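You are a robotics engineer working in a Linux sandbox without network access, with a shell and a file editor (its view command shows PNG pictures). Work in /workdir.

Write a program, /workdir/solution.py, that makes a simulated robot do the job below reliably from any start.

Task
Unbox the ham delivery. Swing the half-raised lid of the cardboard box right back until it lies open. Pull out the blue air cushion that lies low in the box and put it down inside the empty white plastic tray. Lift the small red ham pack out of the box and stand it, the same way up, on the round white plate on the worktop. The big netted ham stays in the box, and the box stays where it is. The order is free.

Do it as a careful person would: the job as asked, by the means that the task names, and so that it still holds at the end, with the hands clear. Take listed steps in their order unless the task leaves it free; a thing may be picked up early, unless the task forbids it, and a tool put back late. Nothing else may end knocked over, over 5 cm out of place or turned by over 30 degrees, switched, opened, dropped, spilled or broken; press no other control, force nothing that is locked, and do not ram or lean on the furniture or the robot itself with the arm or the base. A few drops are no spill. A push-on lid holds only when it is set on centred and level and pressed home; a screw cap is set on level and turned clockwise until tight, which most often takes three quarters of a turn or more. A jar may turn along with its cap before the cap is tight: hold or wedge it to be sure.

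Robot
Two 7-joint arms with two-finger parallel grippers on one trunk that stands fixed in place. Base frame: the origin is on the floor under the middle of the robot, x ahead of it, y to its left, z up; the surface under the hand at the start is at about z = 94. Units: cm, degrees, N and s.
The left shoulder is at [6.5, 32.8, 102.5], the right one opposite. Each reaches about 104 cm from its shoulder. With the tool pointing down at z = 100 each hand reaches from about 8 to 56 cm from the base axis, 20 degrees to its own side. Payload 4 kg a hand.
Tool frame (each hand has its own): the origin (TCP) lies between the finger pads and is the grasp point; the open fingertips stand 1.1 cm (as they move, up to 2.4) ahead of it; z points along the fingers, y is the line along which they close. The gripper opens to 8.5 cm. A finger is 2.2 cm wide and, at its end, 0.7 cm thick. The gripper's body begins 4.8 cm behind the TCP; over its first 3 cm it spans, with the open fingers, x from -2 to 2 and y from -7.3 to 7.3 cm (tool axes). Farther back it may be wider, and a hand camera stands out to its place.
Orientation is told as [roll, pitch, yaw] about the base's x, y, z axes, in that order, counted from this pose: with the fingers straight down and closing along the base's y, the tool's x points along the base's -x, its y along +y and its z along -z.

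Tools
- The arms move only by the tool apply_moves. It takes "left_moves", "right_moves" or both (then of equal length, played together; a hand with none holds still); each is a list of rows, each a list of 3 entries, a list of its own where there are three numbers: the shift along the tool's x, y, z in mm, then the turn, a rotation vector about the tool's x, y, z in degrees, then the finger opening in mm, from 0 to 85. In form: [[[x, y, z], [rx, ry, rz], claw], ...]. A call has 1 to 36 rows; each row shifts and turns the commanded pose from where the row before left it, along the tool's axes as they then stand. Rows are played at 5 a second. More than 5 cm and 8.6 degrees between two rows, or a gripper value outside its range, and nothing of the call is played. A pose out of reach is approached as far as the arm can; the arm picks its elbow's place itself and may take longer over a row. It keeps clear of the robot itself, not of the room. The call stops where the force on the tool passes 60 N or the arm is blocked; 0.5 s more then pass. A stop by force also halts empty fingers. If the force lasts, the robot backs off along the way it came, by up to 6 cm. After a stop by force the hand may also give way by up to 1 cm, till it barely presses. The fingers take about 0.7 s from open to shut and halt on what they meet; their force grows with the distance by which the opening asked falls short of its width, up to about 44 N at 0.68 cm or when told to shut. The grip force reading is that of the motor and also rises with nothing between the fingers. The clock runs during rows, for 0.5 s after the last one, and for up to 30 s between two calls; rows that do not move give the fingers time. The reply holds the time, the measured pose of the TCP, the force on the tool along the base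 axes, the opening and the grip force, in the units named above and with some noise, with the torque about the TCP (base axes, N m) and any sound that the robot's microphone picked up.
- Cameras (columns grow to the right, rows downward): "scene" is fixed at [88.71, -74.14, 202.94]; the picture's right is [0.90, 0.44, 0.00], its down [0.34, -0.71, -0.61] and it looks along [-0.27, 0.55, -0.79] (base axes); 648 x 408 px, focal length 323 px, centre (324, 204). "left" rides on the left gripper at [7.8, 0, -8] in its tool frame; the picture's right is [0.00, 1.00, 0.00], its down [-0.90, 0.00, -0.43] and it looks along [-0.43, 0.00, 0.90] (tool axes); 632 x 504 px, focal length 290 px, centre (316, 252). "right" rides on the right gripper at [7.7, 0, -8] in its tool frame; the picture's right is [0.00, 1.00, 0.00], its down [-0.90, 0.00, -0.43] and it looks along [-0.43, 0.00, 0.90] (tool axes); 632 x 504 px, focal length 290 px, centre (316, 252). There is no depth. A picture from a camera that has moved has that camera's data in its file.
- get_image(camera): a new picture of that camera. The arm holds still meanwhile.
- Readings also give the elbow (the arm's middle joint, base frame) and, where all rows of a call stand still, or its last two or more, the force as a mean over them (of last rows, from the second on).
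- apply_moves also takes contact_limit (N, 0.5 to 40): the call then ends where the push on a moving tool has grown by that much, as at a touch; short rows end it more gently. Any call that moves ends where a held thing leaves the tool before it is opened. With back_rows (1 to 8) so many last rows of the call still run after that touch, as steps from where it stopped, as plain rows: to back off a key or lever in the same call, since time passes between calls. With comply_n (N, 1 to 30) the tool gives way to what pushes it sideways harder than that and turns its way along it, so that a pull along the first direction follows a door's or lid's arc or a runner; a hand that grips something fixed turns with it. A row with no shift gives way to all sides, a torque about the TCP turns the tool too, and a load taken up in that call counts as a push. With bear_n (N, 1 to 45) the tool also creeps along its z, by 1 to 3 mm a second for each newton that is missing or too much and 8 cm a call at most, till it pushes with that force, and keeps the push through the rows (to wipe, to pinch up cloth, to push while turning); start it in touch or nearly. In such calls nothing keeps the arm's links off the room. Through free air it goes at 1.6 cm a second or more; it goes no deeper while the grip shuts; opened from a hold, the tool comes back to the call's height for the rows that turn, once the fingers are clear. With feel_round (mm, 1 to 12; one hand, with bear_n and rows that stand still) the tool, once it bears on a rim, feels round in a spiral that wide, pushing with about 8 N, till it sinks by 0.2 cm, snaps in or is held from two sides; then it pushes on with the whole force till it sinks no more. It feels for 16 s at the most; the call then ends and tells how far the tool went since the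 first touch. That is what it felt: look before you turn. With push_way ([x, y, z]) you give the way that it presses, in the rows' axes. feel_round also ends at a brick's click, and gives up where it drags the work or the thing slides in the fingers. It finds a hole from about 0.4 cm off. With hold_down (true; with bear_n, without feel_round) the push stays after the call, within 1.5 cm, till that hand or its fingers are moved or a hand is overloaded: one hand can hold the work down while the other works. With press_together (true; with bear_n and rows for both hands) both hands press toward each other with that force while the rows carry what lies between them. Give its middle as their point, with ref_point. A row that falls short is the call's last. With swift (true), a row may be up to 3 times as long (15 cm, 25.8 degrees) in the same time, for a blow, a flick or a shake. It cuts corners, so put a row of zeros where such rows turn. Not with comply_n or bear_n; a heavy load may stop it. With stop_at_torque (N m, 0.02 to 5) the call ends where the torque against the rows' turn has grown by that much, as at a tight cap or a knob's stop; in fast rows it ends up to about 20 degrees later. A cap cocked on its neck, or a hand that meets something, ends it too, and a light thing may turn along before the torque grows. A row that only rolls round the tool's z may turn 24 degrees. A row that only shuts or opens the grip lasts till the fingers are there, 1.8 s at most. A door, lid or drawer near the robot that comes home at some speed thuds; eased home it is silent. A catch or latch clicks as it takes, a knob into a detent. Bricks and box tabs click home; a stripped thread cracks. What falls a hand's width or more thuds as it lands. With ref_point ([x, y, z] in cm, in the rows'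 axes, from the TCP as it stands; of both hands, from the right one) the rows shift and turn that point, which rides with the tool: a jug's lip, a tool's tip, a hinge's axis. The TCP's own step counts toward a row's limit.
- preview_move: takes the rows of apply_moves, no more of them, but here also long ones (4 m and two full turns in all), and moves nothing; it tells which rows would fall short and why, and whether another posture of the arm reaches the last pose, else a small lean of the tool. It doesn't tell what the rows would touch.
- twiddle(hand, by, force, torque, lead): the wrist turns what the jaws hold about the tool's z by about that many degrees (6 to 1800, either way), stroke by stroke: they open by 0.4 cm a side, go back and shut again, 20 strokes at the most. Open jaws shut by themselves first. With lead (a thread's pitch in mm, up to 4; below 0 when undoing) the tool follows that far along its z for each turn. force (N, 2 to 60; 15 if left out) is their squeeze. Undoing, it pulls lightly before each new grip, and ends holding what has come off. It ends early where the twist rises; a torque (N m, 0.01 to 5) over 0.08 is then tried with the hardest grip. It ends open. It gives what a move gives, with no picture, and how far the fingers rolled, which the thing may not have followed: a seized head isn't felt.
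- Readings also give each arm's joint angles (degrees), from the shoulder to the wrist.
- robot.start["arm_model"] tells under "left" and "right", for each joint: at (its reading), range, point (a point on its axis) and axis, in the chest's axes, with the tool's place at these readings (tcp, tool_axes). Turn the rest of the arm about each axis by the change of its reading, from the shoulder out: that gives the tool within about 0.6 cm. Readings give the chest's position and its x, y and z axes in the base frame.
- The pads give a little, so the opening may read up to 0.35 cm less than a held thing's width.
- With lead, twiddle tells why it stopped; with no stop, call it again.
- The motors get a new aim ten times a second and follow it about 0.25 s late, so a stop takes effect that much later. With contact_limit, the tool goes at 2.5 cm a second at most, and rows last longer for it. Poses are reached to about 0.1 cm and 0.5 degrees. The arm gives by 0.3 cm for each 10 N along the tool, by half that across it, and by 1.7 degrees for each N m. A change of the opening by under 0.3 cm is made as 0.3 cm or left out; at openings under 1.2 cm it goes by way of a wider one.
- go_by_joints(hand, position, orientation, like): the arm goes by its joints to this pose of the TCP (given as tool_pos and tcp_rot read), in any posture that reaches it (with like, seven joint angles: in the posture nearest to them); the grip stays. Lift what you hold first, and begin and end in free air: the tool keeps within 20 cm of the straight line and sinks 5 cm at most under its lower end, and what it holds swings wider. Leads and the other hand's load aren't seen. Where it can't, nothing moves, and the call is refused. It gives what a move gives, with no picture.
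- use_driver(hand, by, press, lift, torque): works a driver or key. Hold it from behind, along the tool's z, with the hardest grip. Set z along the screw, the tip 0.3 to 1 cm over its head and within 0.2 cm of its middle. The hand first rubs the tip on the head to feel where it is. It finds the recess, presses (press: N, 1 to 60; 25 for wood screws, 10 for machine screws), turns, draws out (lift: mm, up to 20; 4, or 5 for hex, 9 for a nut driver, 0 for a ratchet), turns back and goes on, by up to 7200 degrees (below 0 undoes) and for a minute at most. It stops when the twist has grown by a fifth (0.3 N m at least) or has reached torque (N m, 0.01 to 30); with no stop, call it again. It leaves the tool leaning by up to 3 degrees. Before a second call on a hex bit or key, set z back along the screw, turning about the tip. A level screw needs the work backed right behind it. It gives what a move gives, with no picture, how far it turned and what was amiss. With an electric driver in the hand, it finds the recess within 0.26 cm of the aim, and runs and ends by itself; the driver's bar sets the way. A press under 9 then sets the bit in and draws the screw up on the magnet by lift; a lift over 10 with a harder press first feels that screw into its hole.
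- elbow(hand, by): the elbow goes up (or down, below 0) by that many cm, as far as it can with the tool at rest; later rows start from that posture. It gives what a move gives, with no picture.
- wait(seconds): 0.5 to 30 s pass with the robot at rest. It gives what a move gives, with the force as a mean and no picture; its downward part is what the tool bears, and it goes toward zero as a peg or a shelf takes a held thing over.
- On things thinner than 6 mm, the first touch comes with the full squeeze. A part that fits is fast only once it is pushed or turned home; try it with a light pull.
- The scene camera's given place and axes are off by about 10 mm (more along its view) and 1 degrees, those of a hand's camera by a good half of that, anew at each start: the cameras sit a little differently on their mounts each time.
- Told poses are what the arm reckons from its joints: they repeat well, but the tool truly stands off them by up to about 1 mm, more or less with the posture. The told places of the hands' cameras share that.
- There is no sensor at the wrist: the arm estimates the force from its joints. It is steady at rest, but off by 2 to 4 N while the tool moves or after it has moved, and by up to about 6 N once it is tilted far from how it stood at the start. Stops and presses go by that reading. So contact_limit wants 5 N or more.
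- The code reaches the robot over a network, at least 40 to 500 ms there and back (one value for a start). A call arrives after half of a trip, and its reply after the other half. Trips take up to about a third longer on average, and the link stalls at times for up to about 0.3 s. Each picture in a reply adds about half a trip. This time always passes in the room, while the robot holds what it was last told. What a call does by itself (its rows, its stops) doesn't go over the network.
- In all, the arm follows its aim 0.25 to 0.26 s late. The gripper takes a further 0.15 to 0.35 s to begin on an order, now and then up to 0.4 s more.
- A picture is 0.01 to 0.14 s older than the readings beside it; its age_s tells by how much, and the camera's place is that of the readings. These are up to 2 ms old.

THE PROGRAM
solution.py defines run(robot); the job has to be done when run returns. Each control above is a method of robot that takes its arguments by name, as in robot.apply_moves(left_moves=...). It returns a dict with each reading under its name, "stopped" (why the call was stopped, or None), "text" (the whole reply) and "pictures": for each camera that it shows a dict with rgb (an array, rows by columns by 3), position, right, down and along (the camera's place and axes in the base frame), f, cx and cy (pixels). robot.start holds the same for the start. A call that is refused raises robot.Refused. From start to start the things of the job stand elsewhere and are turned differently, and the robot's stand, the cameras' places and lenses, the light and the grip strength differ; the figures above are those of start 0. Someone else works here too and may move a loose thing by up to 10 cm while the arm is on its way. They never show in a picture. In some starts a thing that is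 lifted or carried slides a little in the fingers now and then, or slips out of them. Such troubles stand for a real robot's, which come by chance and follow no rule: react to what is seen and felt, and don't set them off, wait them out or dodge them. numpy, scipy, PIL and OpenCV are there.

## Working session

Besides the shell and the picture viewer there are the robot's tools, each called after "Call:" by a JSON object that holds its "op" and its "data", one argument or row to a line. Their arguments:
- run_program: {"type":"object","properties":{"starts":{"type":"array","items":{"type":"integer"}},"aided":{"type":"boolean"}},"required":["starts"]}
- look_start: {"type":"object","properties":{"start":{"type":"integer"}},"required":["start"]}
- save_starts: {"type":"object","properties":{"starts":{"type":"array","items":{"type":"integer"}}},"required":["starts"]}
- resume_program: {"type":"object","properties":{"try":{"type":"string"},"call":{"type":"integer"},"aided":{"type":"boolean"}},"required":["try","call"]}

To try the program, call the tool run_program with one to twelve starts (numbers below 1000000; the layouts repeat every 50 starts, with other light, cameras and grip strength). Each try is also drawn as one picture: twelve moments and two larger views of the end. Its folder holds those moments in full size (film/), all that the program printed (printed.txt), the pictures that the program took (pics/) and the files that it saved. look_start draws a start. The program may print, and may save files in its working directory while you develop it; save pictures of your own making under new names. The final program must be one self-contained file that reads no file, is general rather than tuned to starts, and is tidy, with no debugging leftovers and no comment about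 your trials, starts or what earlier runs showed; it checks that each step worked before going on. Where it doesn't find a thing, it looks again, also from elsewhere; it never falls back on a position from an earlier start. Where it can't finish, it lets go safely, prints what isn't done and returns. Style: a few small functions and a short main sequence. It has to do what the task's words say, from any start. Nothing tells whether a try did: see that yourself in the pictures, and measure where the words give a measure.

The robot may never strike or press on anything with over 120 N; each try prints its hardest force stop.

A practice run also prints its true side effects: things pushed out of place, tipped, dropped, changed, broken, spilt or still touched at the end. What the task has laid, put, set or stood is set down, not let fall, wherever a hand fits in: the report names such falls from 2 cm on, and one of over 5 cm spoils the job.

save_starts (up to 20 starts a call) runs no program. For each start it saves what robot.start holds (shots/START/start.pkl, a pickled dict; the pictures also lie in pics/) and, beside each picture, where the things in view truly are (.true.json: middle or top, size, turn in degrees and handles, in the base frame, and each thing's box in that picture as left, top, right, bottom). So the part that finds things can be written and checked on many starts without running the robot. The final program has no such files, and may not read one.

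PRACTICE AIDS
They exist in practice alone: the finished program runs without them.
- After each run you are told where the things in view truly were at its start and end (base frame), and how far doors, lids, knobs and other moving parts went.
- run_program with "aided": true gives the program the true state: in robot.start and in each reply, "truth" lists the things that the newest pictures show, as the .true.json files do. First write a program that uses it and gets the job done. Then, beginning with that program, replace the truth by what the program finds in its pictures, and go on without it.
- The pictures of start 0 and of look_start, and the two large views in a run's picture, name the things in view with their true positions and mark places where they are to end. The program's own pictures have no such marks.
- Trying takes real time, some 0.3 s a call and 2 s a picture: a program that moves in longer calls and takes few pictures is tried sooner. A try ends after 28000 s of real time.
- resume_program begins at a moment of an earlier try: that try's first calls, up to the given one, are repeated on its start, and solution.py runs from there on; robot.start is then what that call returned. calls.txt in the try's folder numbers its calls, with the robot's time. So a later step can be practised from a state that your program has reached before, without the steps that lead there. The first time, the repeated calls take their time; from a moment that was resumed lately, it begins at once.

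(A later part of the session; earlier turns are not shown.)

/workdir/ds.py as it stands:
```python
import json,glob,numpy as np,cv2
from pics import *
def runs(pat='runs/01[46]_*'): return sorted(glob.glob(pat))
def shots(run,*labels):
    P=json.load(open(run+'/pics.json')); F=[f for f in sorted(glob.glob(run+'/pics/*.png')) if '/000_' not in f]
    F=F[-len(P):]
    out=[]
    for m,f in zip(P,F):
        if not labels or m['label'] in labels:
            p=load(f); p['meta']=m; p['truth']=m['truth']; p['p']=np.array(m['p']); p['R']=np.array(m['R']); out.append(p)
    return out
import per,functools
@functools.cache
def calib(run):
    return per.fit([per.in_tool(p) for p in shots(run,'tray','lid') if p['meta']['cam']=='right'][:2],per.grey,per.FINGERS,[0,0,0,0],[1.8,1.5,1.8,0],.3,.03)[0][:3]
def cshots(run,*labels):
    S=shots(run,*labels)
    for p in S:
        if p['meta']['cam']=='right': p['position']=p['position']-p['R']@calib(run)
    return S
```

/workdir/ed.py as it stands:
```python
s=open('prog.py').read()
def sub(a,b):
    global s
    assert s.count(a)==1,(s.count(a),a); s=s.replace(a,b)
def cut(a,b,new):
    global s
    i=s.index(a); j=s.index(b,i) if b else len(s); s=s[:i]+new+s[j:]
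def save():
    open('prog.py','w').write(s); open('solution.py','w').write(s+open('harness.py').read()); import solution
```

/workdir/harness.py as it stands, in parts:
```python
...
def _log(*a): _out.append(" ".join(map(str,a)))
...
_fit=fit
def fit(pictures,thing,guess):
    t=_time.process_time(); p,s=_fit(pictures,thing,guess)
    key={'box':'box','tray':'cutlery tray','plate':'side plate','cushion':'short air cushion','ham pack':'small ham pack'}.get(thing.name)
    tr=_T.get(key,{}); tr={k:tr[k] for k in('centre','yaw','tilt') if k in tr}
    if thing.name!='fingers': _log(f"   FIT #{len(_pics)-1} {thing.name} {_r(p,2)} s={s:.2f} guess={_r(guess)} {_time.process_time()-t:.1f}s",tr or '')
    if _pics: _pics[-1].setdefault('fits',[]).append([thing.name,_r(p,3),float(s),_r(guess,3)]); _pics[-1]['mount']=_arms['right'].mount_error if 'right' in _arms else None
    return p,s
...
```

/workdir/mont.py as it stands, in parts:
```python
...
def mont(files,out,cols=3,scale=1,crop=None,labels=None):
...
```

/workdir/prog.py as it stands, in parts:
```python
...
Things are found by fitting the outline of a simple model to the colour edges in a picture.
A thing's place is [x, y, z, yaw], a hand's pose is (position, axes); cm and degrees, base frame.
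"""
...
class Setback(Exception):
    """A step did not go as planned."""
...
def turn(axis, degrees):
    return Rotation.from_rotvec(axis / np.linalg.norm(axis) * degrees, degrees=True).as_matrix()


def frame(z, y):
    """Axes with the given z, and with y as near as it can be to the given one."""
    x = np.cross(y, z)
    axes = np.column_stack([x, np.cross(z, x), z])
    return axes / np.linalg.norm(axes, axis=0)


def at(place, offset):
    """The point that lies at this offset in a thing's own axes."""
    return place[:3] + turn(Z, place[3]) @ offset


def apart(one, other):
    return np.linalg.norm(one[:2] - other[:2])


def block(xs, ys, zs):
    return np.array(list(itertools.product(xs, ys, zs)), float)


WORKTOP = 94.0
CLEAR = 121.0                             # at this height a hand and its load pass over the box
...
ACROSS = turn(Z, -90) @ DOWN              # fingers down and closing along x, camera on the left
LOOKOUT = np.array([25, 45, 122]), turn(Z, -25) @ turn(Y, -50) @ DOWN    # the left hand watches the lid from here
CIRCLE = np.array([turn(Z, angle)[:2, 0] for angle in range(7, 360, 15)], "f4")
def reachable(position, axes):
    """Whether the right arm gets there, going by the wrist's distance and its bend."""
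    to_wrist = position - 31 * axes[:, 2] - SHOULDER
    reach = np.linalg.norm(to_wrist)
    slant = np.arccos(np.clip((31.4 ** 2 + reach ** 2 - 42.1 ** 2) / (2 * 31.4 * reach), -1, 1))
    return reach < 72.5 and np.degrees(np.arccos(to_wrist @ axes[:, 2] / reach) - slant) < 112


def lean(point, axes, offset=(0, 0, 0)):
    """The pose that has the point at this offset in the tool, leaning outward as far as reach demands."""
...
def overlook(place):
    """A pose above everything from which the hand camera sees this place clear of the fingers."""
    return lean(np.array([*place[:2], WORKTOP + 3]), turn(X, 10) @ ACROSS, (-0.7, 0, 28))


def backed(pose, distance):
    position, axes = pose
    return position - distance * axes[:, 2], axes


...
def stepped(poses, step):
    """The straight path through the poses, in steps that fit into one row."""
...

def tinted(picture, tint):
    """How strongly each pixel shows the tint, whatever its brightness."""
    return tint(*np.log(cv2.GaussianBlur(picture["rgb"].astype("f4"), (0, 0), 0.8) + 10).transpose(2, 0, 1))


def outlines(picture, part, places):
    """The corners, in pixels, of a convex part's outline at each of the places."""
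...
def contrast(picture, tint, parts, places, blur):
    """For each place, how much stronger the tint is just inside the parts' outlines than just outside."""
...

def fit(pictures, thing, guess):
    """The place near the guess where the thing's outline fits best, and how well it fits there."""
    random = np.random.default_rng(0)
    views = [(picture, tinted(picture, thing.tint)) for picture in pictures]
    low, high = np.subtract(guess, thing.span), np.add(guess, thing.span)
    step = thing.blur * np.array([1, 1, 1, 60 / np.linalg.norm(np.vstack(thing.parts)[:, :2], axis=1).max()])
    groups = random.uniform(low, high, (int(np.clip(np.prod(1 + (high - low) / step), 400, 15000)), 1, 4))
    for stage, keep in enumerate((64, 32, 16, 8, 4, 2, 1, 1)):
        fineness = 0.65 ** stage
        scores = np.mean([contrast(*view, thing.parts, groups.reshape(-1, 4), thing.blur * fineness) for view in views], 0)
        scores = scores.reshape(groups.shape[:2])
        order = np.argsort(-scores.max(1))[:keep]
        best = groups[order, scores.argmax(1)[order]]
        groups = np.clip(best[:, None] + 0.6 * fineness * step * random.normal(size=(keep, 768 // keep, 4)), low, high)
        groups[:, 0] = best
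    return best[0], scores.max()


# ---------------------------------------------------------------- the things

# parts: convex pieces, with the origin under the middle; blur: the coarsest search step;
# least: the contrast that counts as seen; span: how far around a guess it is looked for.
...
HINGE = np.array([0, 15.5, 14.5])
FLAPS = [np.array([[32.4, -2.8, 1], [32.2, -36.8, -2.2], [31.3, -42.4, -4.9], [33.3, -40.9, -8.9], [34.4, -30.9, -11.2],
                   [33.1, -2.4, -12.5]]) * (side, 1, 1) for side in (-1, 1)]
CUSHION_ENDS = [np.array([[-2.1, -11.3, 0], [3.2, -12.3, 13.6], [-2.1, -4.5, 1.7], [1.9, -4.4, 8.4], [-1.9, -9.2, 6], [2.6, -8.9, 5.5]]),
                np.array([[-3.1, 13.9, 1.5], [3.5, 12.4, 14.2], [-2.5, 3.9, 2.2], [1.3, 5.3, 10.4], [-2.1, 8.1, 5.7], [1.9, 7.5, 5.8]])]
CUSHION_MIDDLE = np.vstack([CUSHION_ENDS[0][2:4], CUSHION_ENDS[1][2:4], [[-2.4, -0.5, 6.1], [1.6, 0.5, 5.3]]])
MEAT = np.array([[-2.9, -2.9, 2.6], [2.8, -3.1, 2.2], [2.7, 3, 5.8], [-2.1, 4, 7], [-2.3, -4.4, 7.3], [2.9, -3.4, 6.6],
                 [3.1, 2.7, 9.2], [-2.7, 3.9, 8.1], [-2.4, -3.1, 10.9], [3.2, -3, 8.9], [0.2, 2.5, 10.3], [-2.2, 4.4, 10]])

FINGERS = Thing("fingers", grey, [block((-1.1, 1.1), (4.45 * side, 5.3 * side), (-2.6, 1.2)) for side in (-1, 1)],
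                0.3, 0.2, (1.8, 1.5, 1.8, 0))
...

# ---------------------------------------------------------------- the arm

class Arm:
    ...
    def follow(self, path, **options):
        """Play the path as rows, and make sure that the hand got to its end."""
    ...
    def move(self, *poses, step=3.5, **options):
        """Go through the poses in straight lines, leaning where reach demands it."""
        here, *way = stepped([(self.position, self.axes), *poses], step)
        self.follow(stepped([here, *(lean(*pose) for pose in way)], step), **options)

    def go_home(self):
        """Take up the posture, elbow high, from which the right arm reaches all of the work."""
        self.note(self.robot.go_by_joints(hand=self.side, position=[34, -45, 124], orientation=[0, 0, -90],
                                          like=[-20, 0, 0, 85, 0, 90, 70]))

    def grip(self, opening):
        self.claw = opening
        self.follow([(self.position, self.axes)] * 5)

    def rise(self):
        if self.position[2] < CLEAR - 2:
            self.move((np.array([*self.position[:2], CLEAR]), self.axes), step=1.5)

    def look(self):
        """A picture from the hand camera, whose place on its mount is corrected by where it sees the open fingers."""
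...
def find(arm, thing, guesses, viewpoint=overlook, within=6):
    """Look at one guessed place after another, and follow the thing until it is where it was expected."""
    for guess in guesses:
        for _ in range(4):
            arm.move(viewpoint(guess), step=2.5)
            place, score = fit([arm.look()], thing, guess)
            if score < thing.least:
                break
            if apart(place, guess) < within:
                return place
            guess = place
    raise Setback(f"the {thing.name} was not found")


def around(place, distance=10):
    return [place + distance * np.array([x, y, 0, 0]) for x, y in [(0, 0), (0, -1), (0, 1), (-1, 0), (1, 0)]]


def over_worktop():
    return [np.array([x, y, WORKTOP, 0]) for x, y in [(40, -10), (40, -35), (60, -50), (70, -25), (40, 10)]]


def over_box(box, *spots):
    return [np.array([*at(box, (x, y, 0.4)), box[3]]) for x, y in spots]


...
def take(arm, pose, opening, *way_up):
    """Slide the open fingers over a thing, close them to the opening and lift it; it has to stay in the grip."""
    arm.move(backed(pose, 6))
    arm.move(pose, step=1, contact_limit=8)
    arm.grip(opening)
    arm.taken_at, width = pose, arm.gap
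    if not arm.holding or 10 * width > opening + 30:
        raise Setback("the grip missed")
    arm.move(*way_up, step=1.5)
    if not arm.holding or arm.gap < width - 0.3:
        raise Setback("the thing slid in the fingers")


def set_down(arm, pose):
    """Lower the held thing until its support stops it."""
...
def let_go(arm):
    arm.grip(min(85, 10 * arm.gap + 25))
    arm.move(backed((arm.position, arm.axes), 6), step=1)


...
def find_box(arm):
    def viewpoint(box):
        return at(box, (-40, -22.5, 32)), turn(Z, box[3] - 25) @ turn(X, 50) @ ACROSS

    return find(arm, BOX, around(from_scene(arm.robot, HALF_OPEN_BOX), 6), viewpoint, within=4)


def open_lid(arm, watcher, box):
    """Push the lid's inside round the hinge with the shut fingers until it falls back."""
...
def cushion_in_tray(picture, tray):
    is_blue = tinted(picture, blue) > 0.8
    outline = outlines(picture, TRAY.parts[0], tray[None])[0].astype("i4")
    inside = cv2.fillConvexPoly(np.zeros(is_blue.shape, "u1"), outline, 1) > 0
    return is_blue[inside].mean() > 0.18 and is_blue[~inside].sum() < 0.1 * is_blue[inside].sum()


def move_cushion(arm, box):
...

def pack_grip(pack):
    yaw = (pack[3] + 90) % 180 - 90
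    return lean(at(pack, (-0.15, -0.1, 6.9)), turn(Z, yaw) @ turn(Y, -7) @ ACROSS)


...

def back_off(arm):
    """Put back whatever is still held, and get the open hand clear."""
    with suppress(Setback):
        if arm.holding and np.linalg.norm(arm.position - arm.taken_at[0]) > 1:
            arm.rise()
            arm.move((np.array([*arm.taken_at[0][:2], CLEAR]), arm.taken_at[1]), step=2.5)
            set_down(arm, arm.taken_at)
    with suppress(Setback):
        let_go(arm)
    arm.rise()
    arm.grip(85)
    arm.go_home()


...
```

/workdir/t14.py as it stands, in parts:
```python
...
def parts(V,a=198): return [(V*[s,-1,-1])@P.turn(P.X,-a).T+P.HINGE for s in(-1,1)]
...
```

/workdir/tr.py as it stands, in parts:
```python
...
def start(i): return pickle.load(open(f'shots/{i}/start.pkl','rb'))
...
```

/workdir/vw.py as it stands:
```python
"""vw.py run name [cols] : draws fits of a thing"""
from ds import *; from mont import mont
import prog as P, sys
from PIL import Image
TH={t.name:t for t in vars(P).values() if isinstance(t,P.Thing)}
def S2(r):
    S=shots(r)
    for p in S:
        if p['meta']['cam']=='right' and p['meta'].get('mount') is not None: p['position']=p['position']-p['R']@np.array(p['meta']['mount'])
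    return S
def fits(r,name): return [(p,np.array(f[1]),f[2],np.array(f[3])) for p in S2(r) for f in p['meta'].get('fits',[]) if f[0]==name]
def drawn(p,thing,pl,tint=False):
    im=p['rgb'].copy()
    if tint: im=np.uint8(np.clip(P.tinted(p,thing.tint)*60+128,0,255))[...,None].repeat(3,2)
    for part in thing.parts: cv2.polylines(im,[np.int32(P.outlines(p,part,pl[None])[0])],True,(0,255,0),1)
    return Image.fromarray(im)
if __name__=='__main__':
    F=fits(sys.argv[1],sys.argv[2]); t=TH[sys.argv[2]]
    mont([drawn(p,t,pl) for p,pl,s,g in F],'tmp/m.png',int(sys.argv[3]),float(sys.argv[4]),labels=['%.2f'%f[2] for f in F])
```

```bash
cd /workdir && grep -n '' runs/030_start155/calls.txt | sed -n 38,50p | cut -c1-100 | tr '\n' ';'; tail -2 runs/024_start102/calls.txt; cat > p3.py <<'E'
def _probe(robot):
    arm=Arm(robot,'right'); arm.grip(85); arm.rise()
    def tr(lab):
        arm.look(); _pics[-1]['label']=lab; _pics[-1]['mount']=arm.mount_error; t=_T['small ham pack']; _log('   TR',lab,t['centre'],t['yaw'],t['tilt']); return np.array(t['centre']),t['yaw']
    def views(c,name):
        arm.move(overlook(c)); tr(name+' top')
        for k,Q in enumerate((turn(Y,-25)@turn(X,-15)@ACROSS,turn(X,35)@ACROSS,turn(Z,-50)@turn(X,10)@ACROSS)):
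            arm.move(lean(np.array([*c[:2],99]),Q,(-0.7,0,22))); tr(name+' side%d'%k)
    arm.move(overlook(np.array([58,-50]))); arm.look()
    arm.move(overlook(np.array([38,-12]))); arm.look(); pl=np.array([*_T['side plate']['centre'][:2],94])
    arm.move(overlook(np.array([70,-20]))); c,yaw=tr('first')
    if _T['small ham pack']['tilt']<45: return
    views(c,'L1 box')
    yaw=(yaw+90)%180-90
    g,R=lean(c+turn(Z,yaw)@(0,-.5,1.3),turn(Z,yaw)@turn(X,5)@ACROSS)
    arm.move(backed((g,R),12)); tr('L1 box hover')
    take(arm,(g,R),62,(g+(0,-.5,6),R)); tr('held')
    arm.move((g+(-1.5,0,12),R),(g+(-6,0,22),R),step=1.5); tr('held')
    R=turn(X,5)@turn(Y,7)@ACROSS
    arm.move((pl+(0,0,27),R)); tr('held')
    set_down(arm,(pl+(0,0,5.6),R)); tr('held'); let_go(arm); arm.rise(); c,yaw=tr('laid')
    views(c,'L1 plate')
    yaw=(yaw+90)%180-90
    R=turn(Z,yaw)@turn(Y,10)@turn(X,-25)@ACROSS; g=c+[0,.5,1.0]
    arm.move(backed((g,R),12)); tr('L1 plate hover')
    take(arm,(g,R),62,(g+(0,0,10),R)); tr('held')
    R=turn(X,65)@ACROSS
    arm.move((pl+(0,-1,16),R)); tr('turned')
    set_down(arm,(pl+(0,-1,6.9),R)); tr('stood'); let_go(arm); arm.move((pl+(0,-10,27),turn(X,30)@ACROSS))
    c,yaw=tr('stood'); views(c,'U plate')
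E
cat prog.py harness.py p3.py > solution.py
```

```text
38:38 85.3 s apply_moves;39:39 85.3 s get_image;40:40 86.8 s apply_moves;41:41 89.7 s apply_moves;42:42 91.5 s apply_moves;43:43 93.3 s apply_moves;44:44 95.0 s apply_moves;45:45 97.6 s apply_moves;46:46 99.0 s apply_moves;47:47 100.4 s apply_moves;48:48 103.5 s go_by_joints;49:49 107.4 s apply_moves;50:50 107.5 s get_image;51 108.2 s apply_moves
52 108.4 s get_image
```

Call:
{"op": "resume_program", "data": {
  "try": "030_start155",
  "call": 48,
  "aided": true
}}

```text
start 155: the program ran to its end; ended at 195 s after 67 calls; force stops 0; side effects: none; picture: runs/031_start155/film.png
truly, at the start (base frame, cm): box lid middle [81.8, -3.4, 123.2], turned to 70.6 degrees (shut 0.0, open 197.0); small ham pack middle [71.8, -23.6, 100.0], turned 90.0 degrees; side plate middle [34.6, -21.0, 95.0], turned -96.0 degrees; short air cushion middle [55.0, -13.5, 100.1]; cutlery tray middle [48.7, -52.2, 96.0], turned -173.0 degrees; far side flap middle [49.8, -8.7, 120.8], turned to 19.5 degrees (shut 0.0, open 80.0); far tuck tab middle [48.8, -15.8, 139.3], turned to 24.0 degrees (shut 0.0, open 80.0)
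truly, at the end (base frame, cm): box lid middle [81.8, 16.6, 103.6], turned to 198.3 degrees (shut 0.0, open 197.0); small ham pack middle [34.2, -20.5, 100.2], turned 104.0 degrees; side plate middle [34.6, -21.0, 95.0], turned -96.0 degrees; short air cushion middle [52.8, -49.6, 97.4]; cutlery tray middle [48.7, -52.2, 96.0], turned -173.0 degrees; far tuck tab middle [48.8, 36.8, 103.7], turned to 24.0 degrees (shut 0.0, open 80.0); far side flap middle [49.8, 18.0, 109.3], turned to 19.5 degrees (shut 0.0, open 80.0)
truly, parts that move: box lid turns from 0 (shut) to 197 (open) degrees: 70.6 at the start, 70.6 to 198.3 on the way, 198.3 at the end; far side flap turns from 0 (shut) to 80 (open) degrees: 19.5 at the start, 19.5 to 19.5 on the way, 19.5 at the end; far tuck tab turns from 0 (shut) to 80 (open) degrees: 24 at the start, 24 to 24 on the way, 24 at the end; front flap turns from 90 (shut) to 21 (open) degrees: 22 at the start, 22 to 22 on the way, 22 at the end
```

```bash
cd /workdir && grep -v 'SETBACK stopped' runs/031_start155/log.txt | sed -E 's/ gf=[0-9.]+//; s/, /,/g' | cut -c1-150 | awk '/TR first/{f=1} f' | grep -v 'side[012]' | cut -c1-140 | grep -v 'e=0.[0-3] .*gap=8.5'
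```

```text
   TR first [72.1,-19.0,97.9] 166.0 92
   TR L1 box top [72.1,-19.0,97.9] 166.0 92
   TR L1 box hover [72.1,-19.0,97.9] 166.0 92
t=130.3 grip 62 gap=7.25 F=[1.4,0.3,2.6]
t=132.2 r p=[72.0,-19.9,105.0] e=0.2 r=[2.0,6.0,-104.0] F=[0.8,1.0,-4.8] gap=7.08 q=[6,56,-18,16,11,103,63] 
   TR held [72.0,-19.5,103.3] 155.0 89
t=135.5 r p=[66.0,-19.5,121.1] e=0.1 r=[11.0,10.0,-102.0] F=[1.8,0.9,-4.1] gap=7.08 q=[7,41,-18,17,10,108,61] 
   TR held [66.2,-19.0,119.5] 112.0 84
t=138.1 r p=[34.5,-21.0,121.0] e=0.1 r=[-7.0,5.0,-90.0] F=[1.1,-0.1,-3.8] gap=7.0 q=[-10,5,-29,72,-5,108,69] 
   TR held [34.1,-20.5,119.2] 171.0 88
t=141.0 r p=[34.6,-21.1,105.5] e=0.1 r=[-7.0,5.0,-90.0] F=[1.2,0.1,-4.9] gap=7.0 q=[-10,6,-28,100,-4,80,73] 
t=144.7 r p=[34.7,-21.0,100.2] e=2.6 r=[-7.0,5.0,-90.0] F=[0.8,-0.3,-4.5] gap=7.0 q=[-9,9,-28,107,-3,70,72] !! stopped in row 16 (right hand
t=145.8 r p=[34.7,-21.0,99.9] e=2.3 r=[-7.0,5.0,-90.0] F=[0.5,-0.8,-3.8] gap=7.0 q=[-9,9,-28,108,-2,69,72] !! stopped in row 3 (right hand):
   TR held [34.3,-20.6,98.2] -176.0 92
t=147.9 grip 85 gap=8.51 F=[0.7,-0.6,-1.0]
   TR laid [34.3,-20.6,98.1] -176.0 92
   TR L1 plate top [34.3,-20.6,98.1] -176.0 92
   TR L1 plate hover [34.3,-20.6,98.1] -176.0 92
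t=169.4 grip 62 gap=7.03 F=[2.5,-1.9,0.1]
t=171.4 r p=[34.4,-20.2,109.0] e=0.1 r=[-11.0,-24.0,-81.0] F=[1.9,-1.8,-4.6] gap=7.03 q=[6,21,-48,86,24,105,43] 
   TR held [34.0,-20.9,108.0] -175.0 92
t=174.6 r p=[34.6,-22.0,110.0] e=0.0 r=[0.0,65.0,-90.0] F=[2.1,0.8,-4.1] gap=7.03 q=[-58,16,-33,116,-48,88,133] 
   TR turned [34.4,-20.7,109.4] 98.0 5
t=175.9 r p=[34.5,-22.0,106.9] e=0.1 r=[-0.0,65.0,-90.0] F=[0.9,0.0,-2.9] gap=7.03 q=[-57,19,-32,120,-47,82,137] 
t=179.8 r p=[34.7,-21.9,101.1] e=2.2 r=[0.0,65.0,-90.0] F=[0.5,0.5,-4.2] gap=7.03 q=[-54,28,-31,124,-46,73,144] !! stopped in row 17 (right 
t=180.8 r p=[34.7,-21.9,101.1] e=2.2 r=[0.0,65.0,-90.0] F=[0.3,1.1,-4.9] gap=7.03 q=[-54,28,-31,124,-46,73,144] !! stopped in row 2 (right h
   TR stood [34.5,-20.7,100.5] 97.0 6
t=182.6 grip 85 gap=8.51 F=[-0.3,1.2,-1.0]
   TR stood [34.2,-20.5,100.2] 104.0 0
   TR U plate top [34.2,-20.5,100.2] 104.0 0
```

View /workdir/runs/031_start155/film.png

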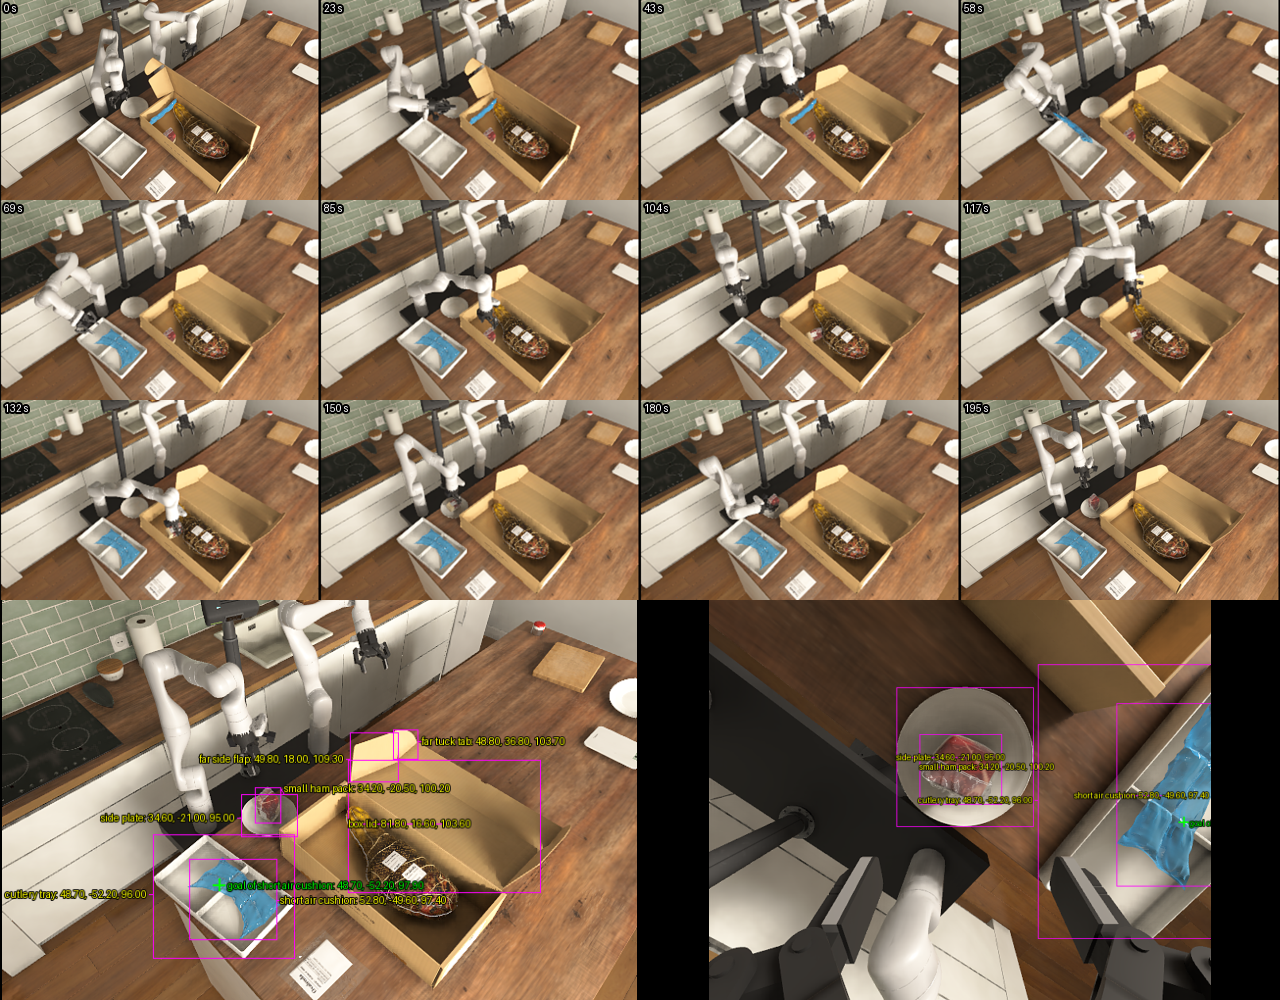

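```bash
cd /workdir && cat > ly.py <<'E'
from vw import *
def px(p,c):
    l=(np.array(c)-p['position'])@np.column_stack([p['right'],p['down'],p['along']]); return p['f']*l[:2]/l[2]+[p['cx'],p['cy']],l[2]
def crop(p,c,im=None,half=9,size=170):
    (u,v),d=px(p,c); h=half*p['f']/d
    return (im or Image.fromarray(p['rgb'])).crop((int(u-h),int(v-h),int(u+h),int(v+h))).resize((size,size),Image.LANCZOS)
if __name__=='__main__':
    ims=[];lab=[]
    for r in ['runs/023_start6']+sorted(glob.glob('runs/024_*'))+['runs/031_start155']:
        S=[p for p in S2(r) if p['meta']['cam']=='right' and ('top' in p['meta']['label'] or 'side' in p['meta']['label']) and p['truth']['small ham pack']['tilt']>45]
        for p in S:
            t=p['truth']['small ham pack']; ims.append(crop(p,t['centre'])); lab.append('%s z%.1f y%d t%d'%(r[-3:],t['centre'][2],t['yaw'],t['tilt']))
    mont(ims,'tmp/m.png',8,1,labels=lab)
E
python ly.py
```

```text
(no output)
```

View /workdir/tmp/m.png

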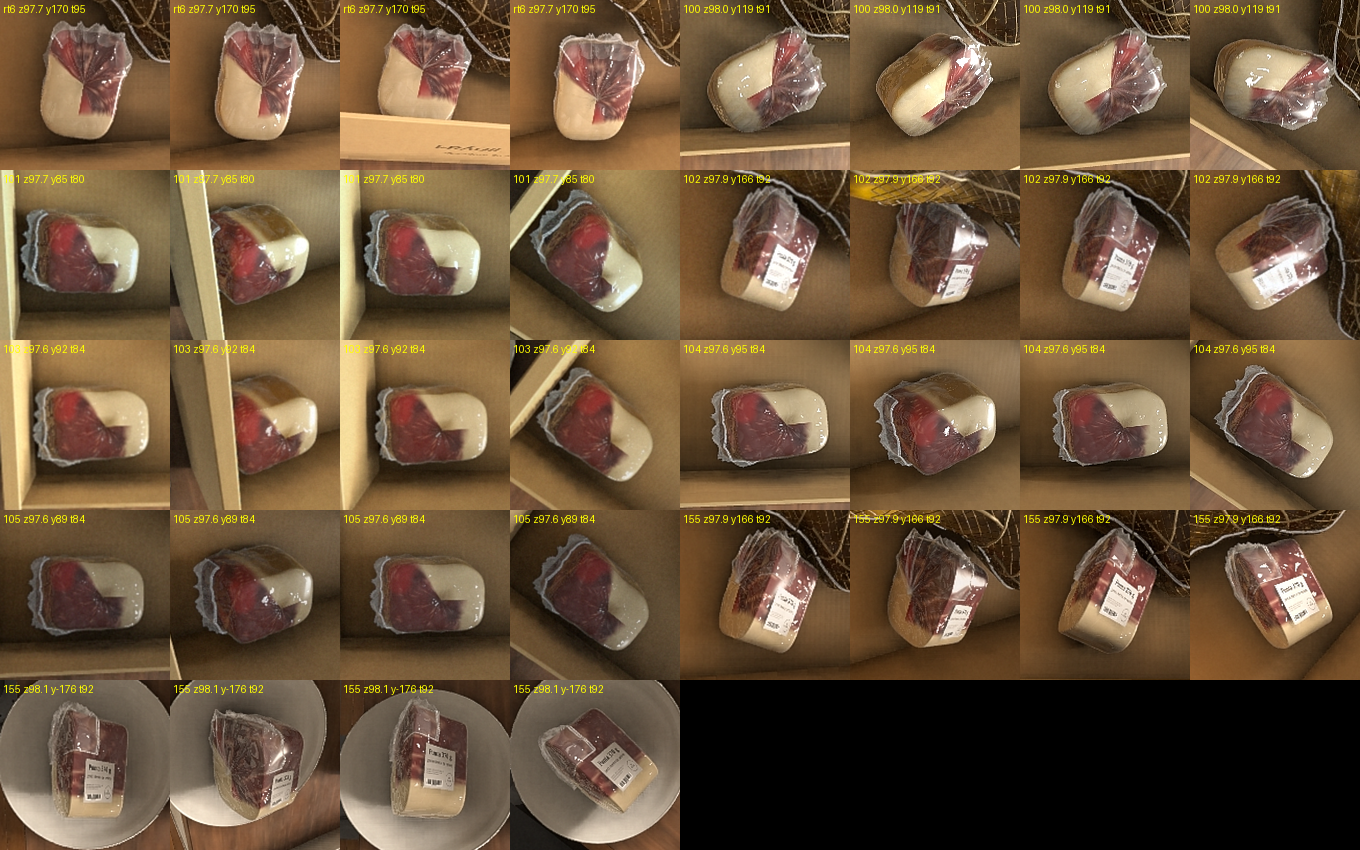

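```bash
cd /workdir && cp prog.py tmp/prog_v3.py && python - <<'E'
from ed import *
sub("A thing's place is [x, y, z, yaw], a hand's pose is (position, axes); cm and degrees, base frame.",
    "A thing's place is [x, y, z, yaw, rest], where rest tells which side it rests on (0 is upright).\nA hand's pose is (position, axes). All is in cm and degrees, in the base frame.")
sub('''def apart(one, other):''','''def seen_from(place, points):
    """The points in a thing's own axes."""
    return (points - place[:3]) @ turn(Z, place[3])


def wrapped(degrees):
    return (degrees + 180) % 360 - 180


def apart(one, other):''')
sub('''def tinted(picture, tint):''','''def cream(r, g, b):
    return (2 * g - b) / 0.5


def tinted(picture, tint):''')
cut('def fit(pictures','# ---------------------------------------------------------------- the things','''def search(views, guess, span, blur):
    """Scatter places around the guess, and close in on the one whose outlines fit the views best."""
    random = np.random.default_rng(0)
    low, high = np.subtract(guess, span), np.add(guess, span)
    radius = max(np.linalg.norm(part[:, :2], axis=1).max() for _, _, parts in views for part in parts)
    step = blur * np.array([1, 1, 1, 60 / radius])
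    groups = random.uniform(low, high, (int(np.clip(np.prod(1 + (high - low) / step), 400, 15000)), 1, 4))
    for stage, keep in enumerate((64, 32, 16, 8, 4, 2, 1, 1)):
        fineness = 0.65 ** stage
        scores = np.mean([contrast(*view, groups.reshape(-1, 4), blur * fineness) for view in views], 0)
        scores = scores.reshape(groups.shape[:2])
        order = np.argsort(-scores.max(1))[:keep]
        best = groups[order, scores.argmax(1)[order]]
        groups = np.clip(best[:, None] + 0.6 * fineness * step * random.normal(size=(keep, 768 // keep, 4)), low, high)
        groups[:, 0] = best
    return best[0], scores.max()


def fit(pictures, thing, guess):
    """The place near the guess where the thing fits the pictures best, and how well it fits there."""
    fits = [search([(picture, tinted(picture, tint), parts) for picture in pictures for tint, parts in look.items()],
                   guess[:4], thing.span, thing.blur) for look in thing.looks]
    rest = np.argmax([score for _, score in fits])
    return np.append(fits[rest][0], rest), fits[rest][1]


''')
cut('# parts: convex','HINGE =','''# looks: for each rest, the convex parts that show each tint, with the origin under the middle; blur: the coarsest
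# search step; least: the contrast that counts as seen; span: how far around a guess it is looked for.
Thing = namedtuple("Thing", "name looks blur least span")

''')
cut('FINGERS = Thing','# ---------------------------------------------------------------- the arm','''BODY = block((-31.7, 31.7), (-15.4, 15.4), (0, 14.3))
TUB = block((-20, 20), (-11.3, 11.3), (0, 4))

# The pack upright, then on each of its four sides with its top towards +y: how it looks, where it is gripped,
# and the roll at which the fingers lie flat on it.
Rest = namedtuple("Rest", "look grip roll")
RESTS = [Rest({red: [MEAT]}, (-0.15, -0.1, 6.9), -7),
         Rest({red: [MEAT]}, (0, 0, 4.7), 9),
         Rest({red: [MEAT]}, (0, 0, 5.5), 0),
         Rest({red: [MEAT]}, (0, -1.8, 4.2), 0),
         Rest({red: [MEAT]}, (0, -1.8, 4.4), 0)]

FINGERS = Thing("fingers", [{grey: [block((-1.1, 1.1), (4.45 * side, 5.3 * side), (-2.6, 1.2)) for side in (-1, 1)]}],
                0.3, 0.2, (1.8, 1.5, 1.8, 0))
BOX = Thing("box", [{ochre: [BODY]}], 1, 0.2, (7, 7, 0, 5))
HALF_OPEN_BOX = BOX._replace(looks=[{ochre: [BODY, np.vstack(FLAPS) @ turn(X, -70).T + HINGE]}])
OPEN_LID = Thing("open lid", [{card: [flap @ turn(X, -198).T + HINGE for flap in FLAPS]}], 1, 0.14, (4, 4, 1, 4))
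TRAY = Thing("tray", [{grey: [TUB]}], 2, 0.25, (14, 14, 0, 40))
PLATE = Thing("plate", [{grey: [np.column_stack([9.95 * CIRCLE, np.full(24, 1.9)])]}], 1.5, 0.25, (20, 20, 0, 0))
CUSHION = Thing("cushion", [{blue: [*CUSHION_ENDS, CUSHION_MIDDLE]}], 1.5, 0.18, (12, 10, 0, 20))
PACK = Thing("ham pack", [rest.look for rest in RESTS[:1]], 1, 0.25, (12, 12, 0.4, 180))

HAND = np.vstack([block((-1.1, 1.1), (-5.3, 5.3), (0, -2.5)), block((-2, 2), (-7.3, 7.3), (-4.8, -7.8)),
                  block((-3.8, 3.8), (-3.8, 3.8), (-9, -11)), block((6, 9.8), (-2.2, 2.2), (-6.5,))])


''')
sub("[x, y, 0, 0]) for x, y in [(0, 0), (0, -1)","[x, y, 0, 0, 0]) for x, y in [(0, 0), (0, -1)")
sub("[x, y, WORKTOP, 0]) for","[x, y, WORKTOP, 0, 0]) for")
sub("0.4)), box[3]]) for","0.4)), box[3], 0]) for")
sub("outlines(picture, TRAY.parts[0], tray[None])","outlines(picture, TUB, tray[None, :4])")
sub('''            if apart(place, guess) < within:
                return place''','''            if apart(place, guess) < within:
                return place''')
sub('''    arm.grip(opening)
    arm.taken_at''','''    arm.grip(opening)
    while 45 < arm.claw > 10 * arm.gap - 5:
        arm.grip(arm.claw - 5)
    arm.taken_at''')
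cut('def pack_grip','def back_off','''def room(pose, box):
    """How far the open hand keeps from the box's walls and from the big ham."""
    points = seen_from(box, pose[0] + HAND @ pose[1].T)
    outside = np.max(np.abs(points[:, :2]) - (31.4, 15.2), 1)
    to_wall = np.maximum(np.sign(outside[:8].mean()) * outside, points[:, 2] - 14.3)
    to_ham = 7 * (np.linalg.norm((points - (6, 3.8, 6.4)) / (24, 10.5, 6.6), axis=1) - 1)
    return min(to_wall.min(), to_ham.min())


def pack_grip(pack, box, pitch=0):
    """A grip across the pack, as near to the wanted pitch as reach and room allow."""
    rest, grips = RESTS[int(pack[4])], []
    for flip, tip, roll in itertools.product((0, 180), range(-24, 25, 4), range(-28, 29, 4)):
        axes = turn(Z, pack[3]) @ turn(Y, rest.roll + roll) @ turn(X, pitch + tip) @ turn(Z, flip) @ ACROSS
        pose, yaw = (at(pack, rest.grip), axes), wrapped(pack[3] + flip)
        if -170 < yaw < 60 and reachable(*pose):
            grips.append((min(room(pose, box), 2) - np.hypot(tip, roll) / 20 - abs(yaw) / 200, pose))
    if not grips:
        raise Setback("the pack is out of reach")
    return max(grips, key=lambda grip: grip[0])[1]


def bring_to_plate(arm, pack, plate, box):
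    """Carry the pack to the plate and set it down as it rested; if it lies, then with its top to the left."""
    rest = RESTS[int(pack[4])]
    position, axes = pack_grip(pack, box)
    take(arm, (position, axes), 62, *[(position + shift, axes) for shift in ((-1.5, 1, 10), (-6, 1, CLEAR - position[2]))])
    plate = find(arm, PLATE, around(plate), lambda place: (np.array([place[0], place[1] - 11, CLEAR]), ACROSS), within=3)
    _, closing, along = (turn(Z, -pack[3]) @ axes).T
    closing = turn(Y, rest.roll) @ X * np.sign(closing[0])
    axes = turn(Z, 5) @ frame(along - along @ closing * closing, closing)
    arm.move((np.array([*plate[:2], CLEAR]), axes))
    set_down(arm, (plate[:3] + rest.grip + (-0.3, 0, 0.6), axes))


def stand_up(arm, pack, plate, box):
    """Grip the lying pack slantwise from its top end, give it a quarter turn and stand it on the plate."""
    _, along, height = RESTS[int(pack[4])].grip
    position, axes = pack_grip(pack, box, -25)
    take(arm, (position, axes), 62, (position + 10 * Z, axes))
    stand = plate[:3] + (0, 3.5 - height, 6.2 + along), turn(X, 65) @ ACROSS
    arm.move((stand[0] + 9 * Z, stand[1]))
    set_down(arm, stand)


def move_pack(arm, box):
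    """Go on until the pack is seen standing on the plate; one that has toppled takes two moves."""
    plate = find(arm, PLATE, over_worktop())
    guesses = [*over_box(box, (-12, -8), (-22, 2), (8, -8)), plate, *over_worktop()]
    for _ in range(5):
        pack = find(arm, PACK, guesses)
        on_plate = apart(pack, plate) < 4
        if on_plate and pack[4] == 0:
            return
        ready = on_plate and abs(wrapped(pack[3])) < 35
        pack = find(arm, PACK, [pack], lambda place: backed(pack_grip(place, box), 11), within=1)
        (stand_up if ready else bring_to_plate)(arm, pack, plate, box)
        let_go(arm)
        arm.rise()
        plate = find(arm, PLATE, around(plate))
        guesses = [plate, *guesses]
    raise Setback("the pack does not stay standing on the plate")


''')
save()
E
sed -i 's/^def fit(pictures,thing,guess):/def fit(pictures,thing,guess):/' harness.py
cat > p4.py <<'E'
def _probe(robot):
    global find
    arm,watcher=Arm(robot,'right'),Arm(robot,'left')
    watcher.follow(stepped([(watcher.position, watcher.axes), LOOKOUT], 3.5)); arm.go_home()
    box=find_box(arm); open_lid(arm,watcher,box); move_cushion(arm,box)
    rng=np.random.default_rng(int(abs(robot.start['pictures']['scene']['position'][0])*1000))
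    def tr(lab,rest):
        arm.look(); _pics[-1].update(label=lab,rest=rest,mount=arm.mount_error); t=_T['small ham pack']; c=t['centre']
        _log('   TR',lab,rest,c,t['yaw'],t['tilt'])
        if (t['tilt']>45)!=(rest>0): raise Setback('unexpected rest')
        yaw=wrapped(t['yaw']-[90,185,0,0,180][rest]) if rest!=2 else st['yaw']
        _pics[-1]['yaw']=yaw
        return np.array([*c[:2],94.4 if c[0]>50 else 94.6,yaw,rest])
    def views(p,name):
        rest=int(p[4])
        arm.move(overlook(p+np.array([*rng.uniform(-5,5,2),0,0,0]))); tr(name+' top',rest)
        arm.move(lean(np.array([*p[:2],99]),turn(Z,rng.uniform(-60,30))@turn(Y,rng.uniform(-25,0))@turn(X,rng.uniform(-10,25))@ACROSS,(-0.7,0,22))); tr(name+' side',rest)
        arm.move(backed(pack_grip(p,box),11)); return tr(name+' hover',rest)
    def up(): let_go(arm); arm.rise()
    st={'yaw':0}
    plate=find(arm,PLATE,over_worktop())
    arm.move(overlook(at(box,(-12,-8,0)))); p=tr('first',0)
    arm.move(backed(pack_grip(p,box),11)); bring_to_plate(arm,p,plate,box); up()
    for rest in rng.permutation([1,2,3,4]).tolist():
        arm.move(overlook(plate)); p=tr('U plate',0); p=views(p,'U plate')
        want=[0,0,180,-90,90][rest]; d=wrapped(want-p[3])
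        for k in range(2):
            if abs(d)<8: break
            y0=[y for y in (wrapped(p[3]),wrapped(p[3]+180)) if -175<y<62]
            opts=[(y,dd) for y in y0 for dd in (d,d-360,d+360) if -200<y+dd<62]
            y,dd=min(opts,key=lambda o:abs(o[1])) if opts else (y0[0],(60 if y0[0]<-55 else -170)-y0[0])
            R=turn(Z,p[3])@turn(Y,-7)@turn(Z,y-p[3])@ACROSS; g=at(p,RESTS[0].grip)
            arm.move(backed((g,R),12)); take(arm,(g,R),62,(g+4*Z,R))
            g=plate[:3]+(0,0,7.5); arm.move((g+4*Z,turn(Z,dd/2)@R),(g+4*Z,turn(Z,dd)@R)); set_down(arm,(g,turn(Z,dd)@R)); up()
            arm.move((arm.position,turn(Z,(y+dd)/2)@ACROSS),overlook(plate)); p=tr('U turned',0); d=wrapped(want-p[3])
        _,along,h=RESTS[rest].grip; R=turn(X,65)@ACROSS; g=p[:3]+(0,3.5-h,5.6+along)
        arm.move((g+(0,-10,14),R),backed((g,R),10)); take(arm,(g,R),62,(g+9*Z,R))
        R=turn(Y,RESTS[rest].roll)@turn(X,-25)@ACROSS; g=plate[:3]+RESTS[rest].grip+(0,0,.6)
        arm.move((g+10*Z,R)); set_down(arm,(g,R)); up(); st['yaw']=0
        arm.move(overlook(plate)); p=tr('L plate',rest); p=views(p,'L plate')
        # into the box and out again
        yaw=rng.uniform(-60,50) if rest<3 else rng.choice([rng.uniform(-100,-60),rng.uniform(-30,50)])
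        q=np.array([*at(box,(rng.uniform(-21,-15),rng.uniform(-7.5,-6),.4)),yaw,rest]); G=pack_grip(q,box)
        rel=turn(Z,-yaw)@G[1]; g=at(p,RESTS[rest].grip); R=turn(Z,p[3])@rel
        if rel[1,0]<0: R=R@turn(Z,180); G=(G[0],G[1]@turn(Z,180))
        arm.move(backed((g,R),10)); take(arm,(g,R),62,(np.array([*g[:2],CLEAR]),R))
        arm.move((np.array([*G[0][:2],CLEAR]),G[1])); set_down(arm,G); up(); st['yaw']=yaw
        arm.move(overlook(q)); p=tr('L box',rest); p=views(p,'L box')
        bring_to_plate(arm,p,plate,box); up(); st['yaw']=5
        arm.move(overlook(plate)); p=tr('L plate',rest); arm.move(backed(pack_grip(p,box),11)); p=tr('L plate hover',rest)
        stand_up(arm,p,plate,box); up()
    arm.move(overlook(plate)); p=tr('U plate',0)
E
cat prog.py harness.py p4.py > solution.py
```

```text
(no output)
```

Call:
{"op": "run_program", "data": {
  "starts": [200,201],
  "aided": true
}}

```text
start 200: the program crashed; ended at 620 s after 312 calls; force stops 0; side effects: ham tip tipped; picture: runs/032_start200/film.png
truly, at the start (base frame, cm): box lid middle [81.8, 6.6, 123.2], turned to 70.6 degrees (shut 0.0, open 197.0); small ham pack middle [71.8, -13.6, 100.0], turned 90.0 degrees; side plate middle [37.0, -2.5, 95.0], turned 91.0 degrees; short air cushion middle [55.0, -3.5, 100.1]; cutlery tray middle [55.3, -43.7, 96.0], turned 7.0 degrees; far side flap middle [49.8, 1.3, 120.8], turned to 19.5 degrees (shut 0.0, open 80.0); far tuck tab middle [48.8, -5.8, 139.3], turned to 24.0 degrees (shut 0.0, open 80.0)
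truly, at the end (base frame, cm): box lid middle [81.8, 26.6, 103.6], turned to 198.2 degrees (shut 0.0, open 197.0); small ham pack middle [35.3, -1.8, 98.0], turned -175.0 degrees; side plate middle [37.0, -2.5, 95.0], turned 91.0 degrees; short air cushion middle [59.3, -40.7, 97.4]; cutlery tray middle [55.3, -43.7, 96.0], turned 7.0 degrees; far tuck tab middle [48.8, 46.8, 103.7], turned to 24.1 degrees (shut 0.0, open 80.0); far side flap middle [49.8, 28.0, 109.3], turned to 19.6 degrees (shut 0.0, open 80.0)
truly, parts that move: box lid turns from 0 (shut) to 197 (open) degrees: 70.6 at the start, 70.6 to 198.3 on the way, 198.2 at the end; far side flap turns from 0 (shut) to 80 (open) degrees: 19.5 at the start, 19.5 to 19.6 on the way, 19.6 at the end; far tuck tab turns from 0 (shut) to 80 (open) degrees: 24 at the start, 24 to 24.1 on the way, 24.1 at the end; front flap turns from 90 (shut) to 21 (open) degrees: 22 at the start, 22 to 22 on the way, 22 at the end
Traceback (most recent call last):
  File "solution.py", line 563, in run
    try: (globals().get('_probe') or _run)(_Robot(robot))
         ~~~~~~~~~~~~~~~~~~~~~~~~~~~~~~~~~^^^^^^^^^^^^^^^
  File "solution.py", line 617, in _probe
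    stand_up(arm,p,plate,box); up()
    ~~~~~~~~^^^^^^^^^^^^^^^^^
  File "solution.py", line 455, in stand_up
    take(arm, (position, axes), 62, (position + 10 * Z, axes))
    ~~~~^^^^^^^^^^^^^^^^^^^^^^^^^^^^^^^^^^^^^^^^^^^^^^^^^^^^^^
  File "solution.py", line 330, in take
    arm.move(pose, step=1, contact_limit=8)
    ~~~~~~~~^^^^^^^^^^^^^^^^^^^^^^^^^^^^^^^
  File "solution.py", line 532, in _mv
    try: return _move(s,*poses,**k)
                ~~~~~^^^^^^^^^^^^^^
  File "solution.py", line 267, in move
    self.follow(stepped([here, *(lean(*pose) for pose in way)], step), **options)
    ~~~~~~~~~~~^^^^^^^^^^^^^^^^^^^^^^^^^^^^^^^^^^^^^^^^^^^^^^^^^^^^^^^^^^^^^^^^^^
  File "solution.py", line 260, in follow
    self.note(self.robot.apply_moves(**{f"{self.side}_moves": rows[first:first + 36]}, **options))
    ~~~~~~~~~^^^^^^^^^^^^^^^^^^^^^^^^^^^^^^^^^^^^^^^^^^^^^^^^^^^^^^^^^^^^^^^^^^^^^^^^^^^^^^^^^^^^^
  File "solution.py", line 527, in _nt
    def _nt(s,r): s.reply=r; _arms[s.side]=s; _note(s,r)
                                              ~~~~~^^^^^
  File "solution.py", line 249, in note
    raise Setback(reply["stopped"])
<run_path>.Setback: stopped in row 5 (right hand): the force on the tool changed by as much as was asked; the commanded pose now lies on the row's line, as far along as the tool got

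start 201: the program crashed; ended at 404 s after 193 calls; force stops 0; side effects: ham tip tipped; small ham pack was let fall 3 cm into its place; picture: runs/032_start201/film.png
truly, at the start (base frame, cm): box lid middle [86.8, -3.4, 123.2], turned to 70.6 degrees (shut 0.0, open 197.0); small ham pack middle [76.8, -23.6, 100.0], turned 90.0 degrees; side plate middle [40.0, -18.2, 95.0], turned 90.0 degrees; short air cushion middle [60.0, -13.5, 100.1]; cutlery tray middle [61.0, -47.0, 96.0], turned -180.0 degrees; far side flap middle [54.8, -8.7, 120.8], turned to 19.5 degrees (shut 0.0, open 80.0); far tuck tab middle [53.8, -15.8, 139.3], turned to 24.0 degrees (shut 0.0, open 80.0)
truly, at the end (base frame, cm): box lid middle [86.8, 16.6, 103.6], turned to 198.2 degrees (shut 0.0, open 197.0); small ham pack middle [68.8, -19.1, 97.6], turned -2.0 degrees; side plate middle [40.0, -18.2, 95.0], turned 90.0 degrees; short air cushion middle [65.4, -44.4, 97.4]; cutlery tray middle [61.0, -47.0, 96.0], turned -180.0 degrees; cardboard box middle [86.8, -13.7, 101.1], turned 90.0 degrees; netted ham middle [85.9, -9.9, 100.6], turned 90.0 degrees; far tuck tab middle [53.8, 36.8, 103.7], turned to 24.1 degrees (shut 0.0, open 80.0); delivery note middle [92.7, -47.3, 94.3], its own corners [[97.8, -54.7, 94.2], [97.8, -54.7, 94.2], [97.8, -54.7, 94.1], [97.8, -54.7, 94.2]], 27% lying open; clear document bag middle [94.2, -47.3, 94.2], its own corners [[84.3, -38.0, 94.1], [84.8, -57.0, 94.1], [103.4, -56.5, 94.3], [102.9, -37.6, 94.3]], 100% lying open; far side flap middle [54.8, 18.0, 109.3], turned to 19.6 degrees (shut 0.0, open 80.0)
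truly, parts that move: box lid turns from 0 (shut) to 197 (open) degrees: 70.6 at the start, 70.6 to 198.3 on the way, 198.2 at the end; far side flap turns from 0 (shut) to 80 (open) degrees: 19.5 at the start, 19.5 to 19.6 on the way, 19.6 at the end; far tuck tab turns from 0 (shut) to 80 (open) degrees: 24 at the start, 24 to 24.1 on the way, 24.1 at the end; front flap turns from 90 (shut) to 21 (open) degrees: 22 at the start, 22 to 22 on the way, 22 at the end
Traceback (most recent call last):
  File "solution.py", line 563, in run
    try: (globals().get('_probe') or _run)(_Robot(robot))
         ~~~~~~~~~~~~~~~~~~~~~~~~~~~~~~~~~^^^^^^^^^^^^^^^
  File "solution.py", line 615, in _probe
    bring_to_plate(arm,p,plate,box); up(); st['yaw']=5
    ~~~~~~~~~~~~~~^^^^^^^^^^^^^^^^^
  File "solution.py", line 442, in bring_to_plate
    take(arm, (position, axes), 62, *[(position + shift, axes) for shift in ((-1.5, 1, 10), (-6, 1, CLEAR - position[2]))])
    ~~~~^^^^^^^^^^^^^^^^^^^^^^^^^^^^^^^^^^^^^^^^^^^^^^^^^^^^^^^^^^^^^^^^^^^^^^^^^^^^^^^^^^^^^^^^^^^^^^^^^^^^^^^^^^^^^^^^^^^
  File "solution.py", line 337, in take
    arm.move(*way_up, step=1.5)
    ~~~~~~~~^^^^^^^^^^^^^^^^^^^
  File "solution.py", line 532, in _mv
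    try: return _move(s,*poses,**k)
                ~~~~~^^^^^^^^^^^^^^
  File "solution.py", line 267, in move
    self.follow(stepped([here, *(lean(*pose) for pose in way)], step), **options)
    ~~~~~~~~~~~^^^^^^^^^^^^^^^^^^^^^^^^^^^^^^^^^^^^^^^^^^^^^^^^^^^^^^^^^^^^^^^^^^
  File "solution.py", line 260, in follow
    self.note(self.robot.apply_moves(**{f"{self.side}_moves": rows[first:first + 36]}, **options))
    ~~~~~~~~~^^^^^^^^^^^^^^^^^^^^^^^^^^^^^^^^^^^^^^^^^^^^^^^^^^^^^^^^^^^^^^^^^^^^^^^^^^^^^^^^^^^^^
  File "solution.py", line 527, in _nt
    def _nt(s,r): s.reply=r; _arms[s.side]=s; _note(s,r)
                                              ~~~~~^^^^^
  File "solution.py", line 249, in note
    raise Setback(reply["stopped"])
<run_path>.Setback: stopped in row 7 (right hand): the held thing left the tool; the commanded pose is now the measured one
```

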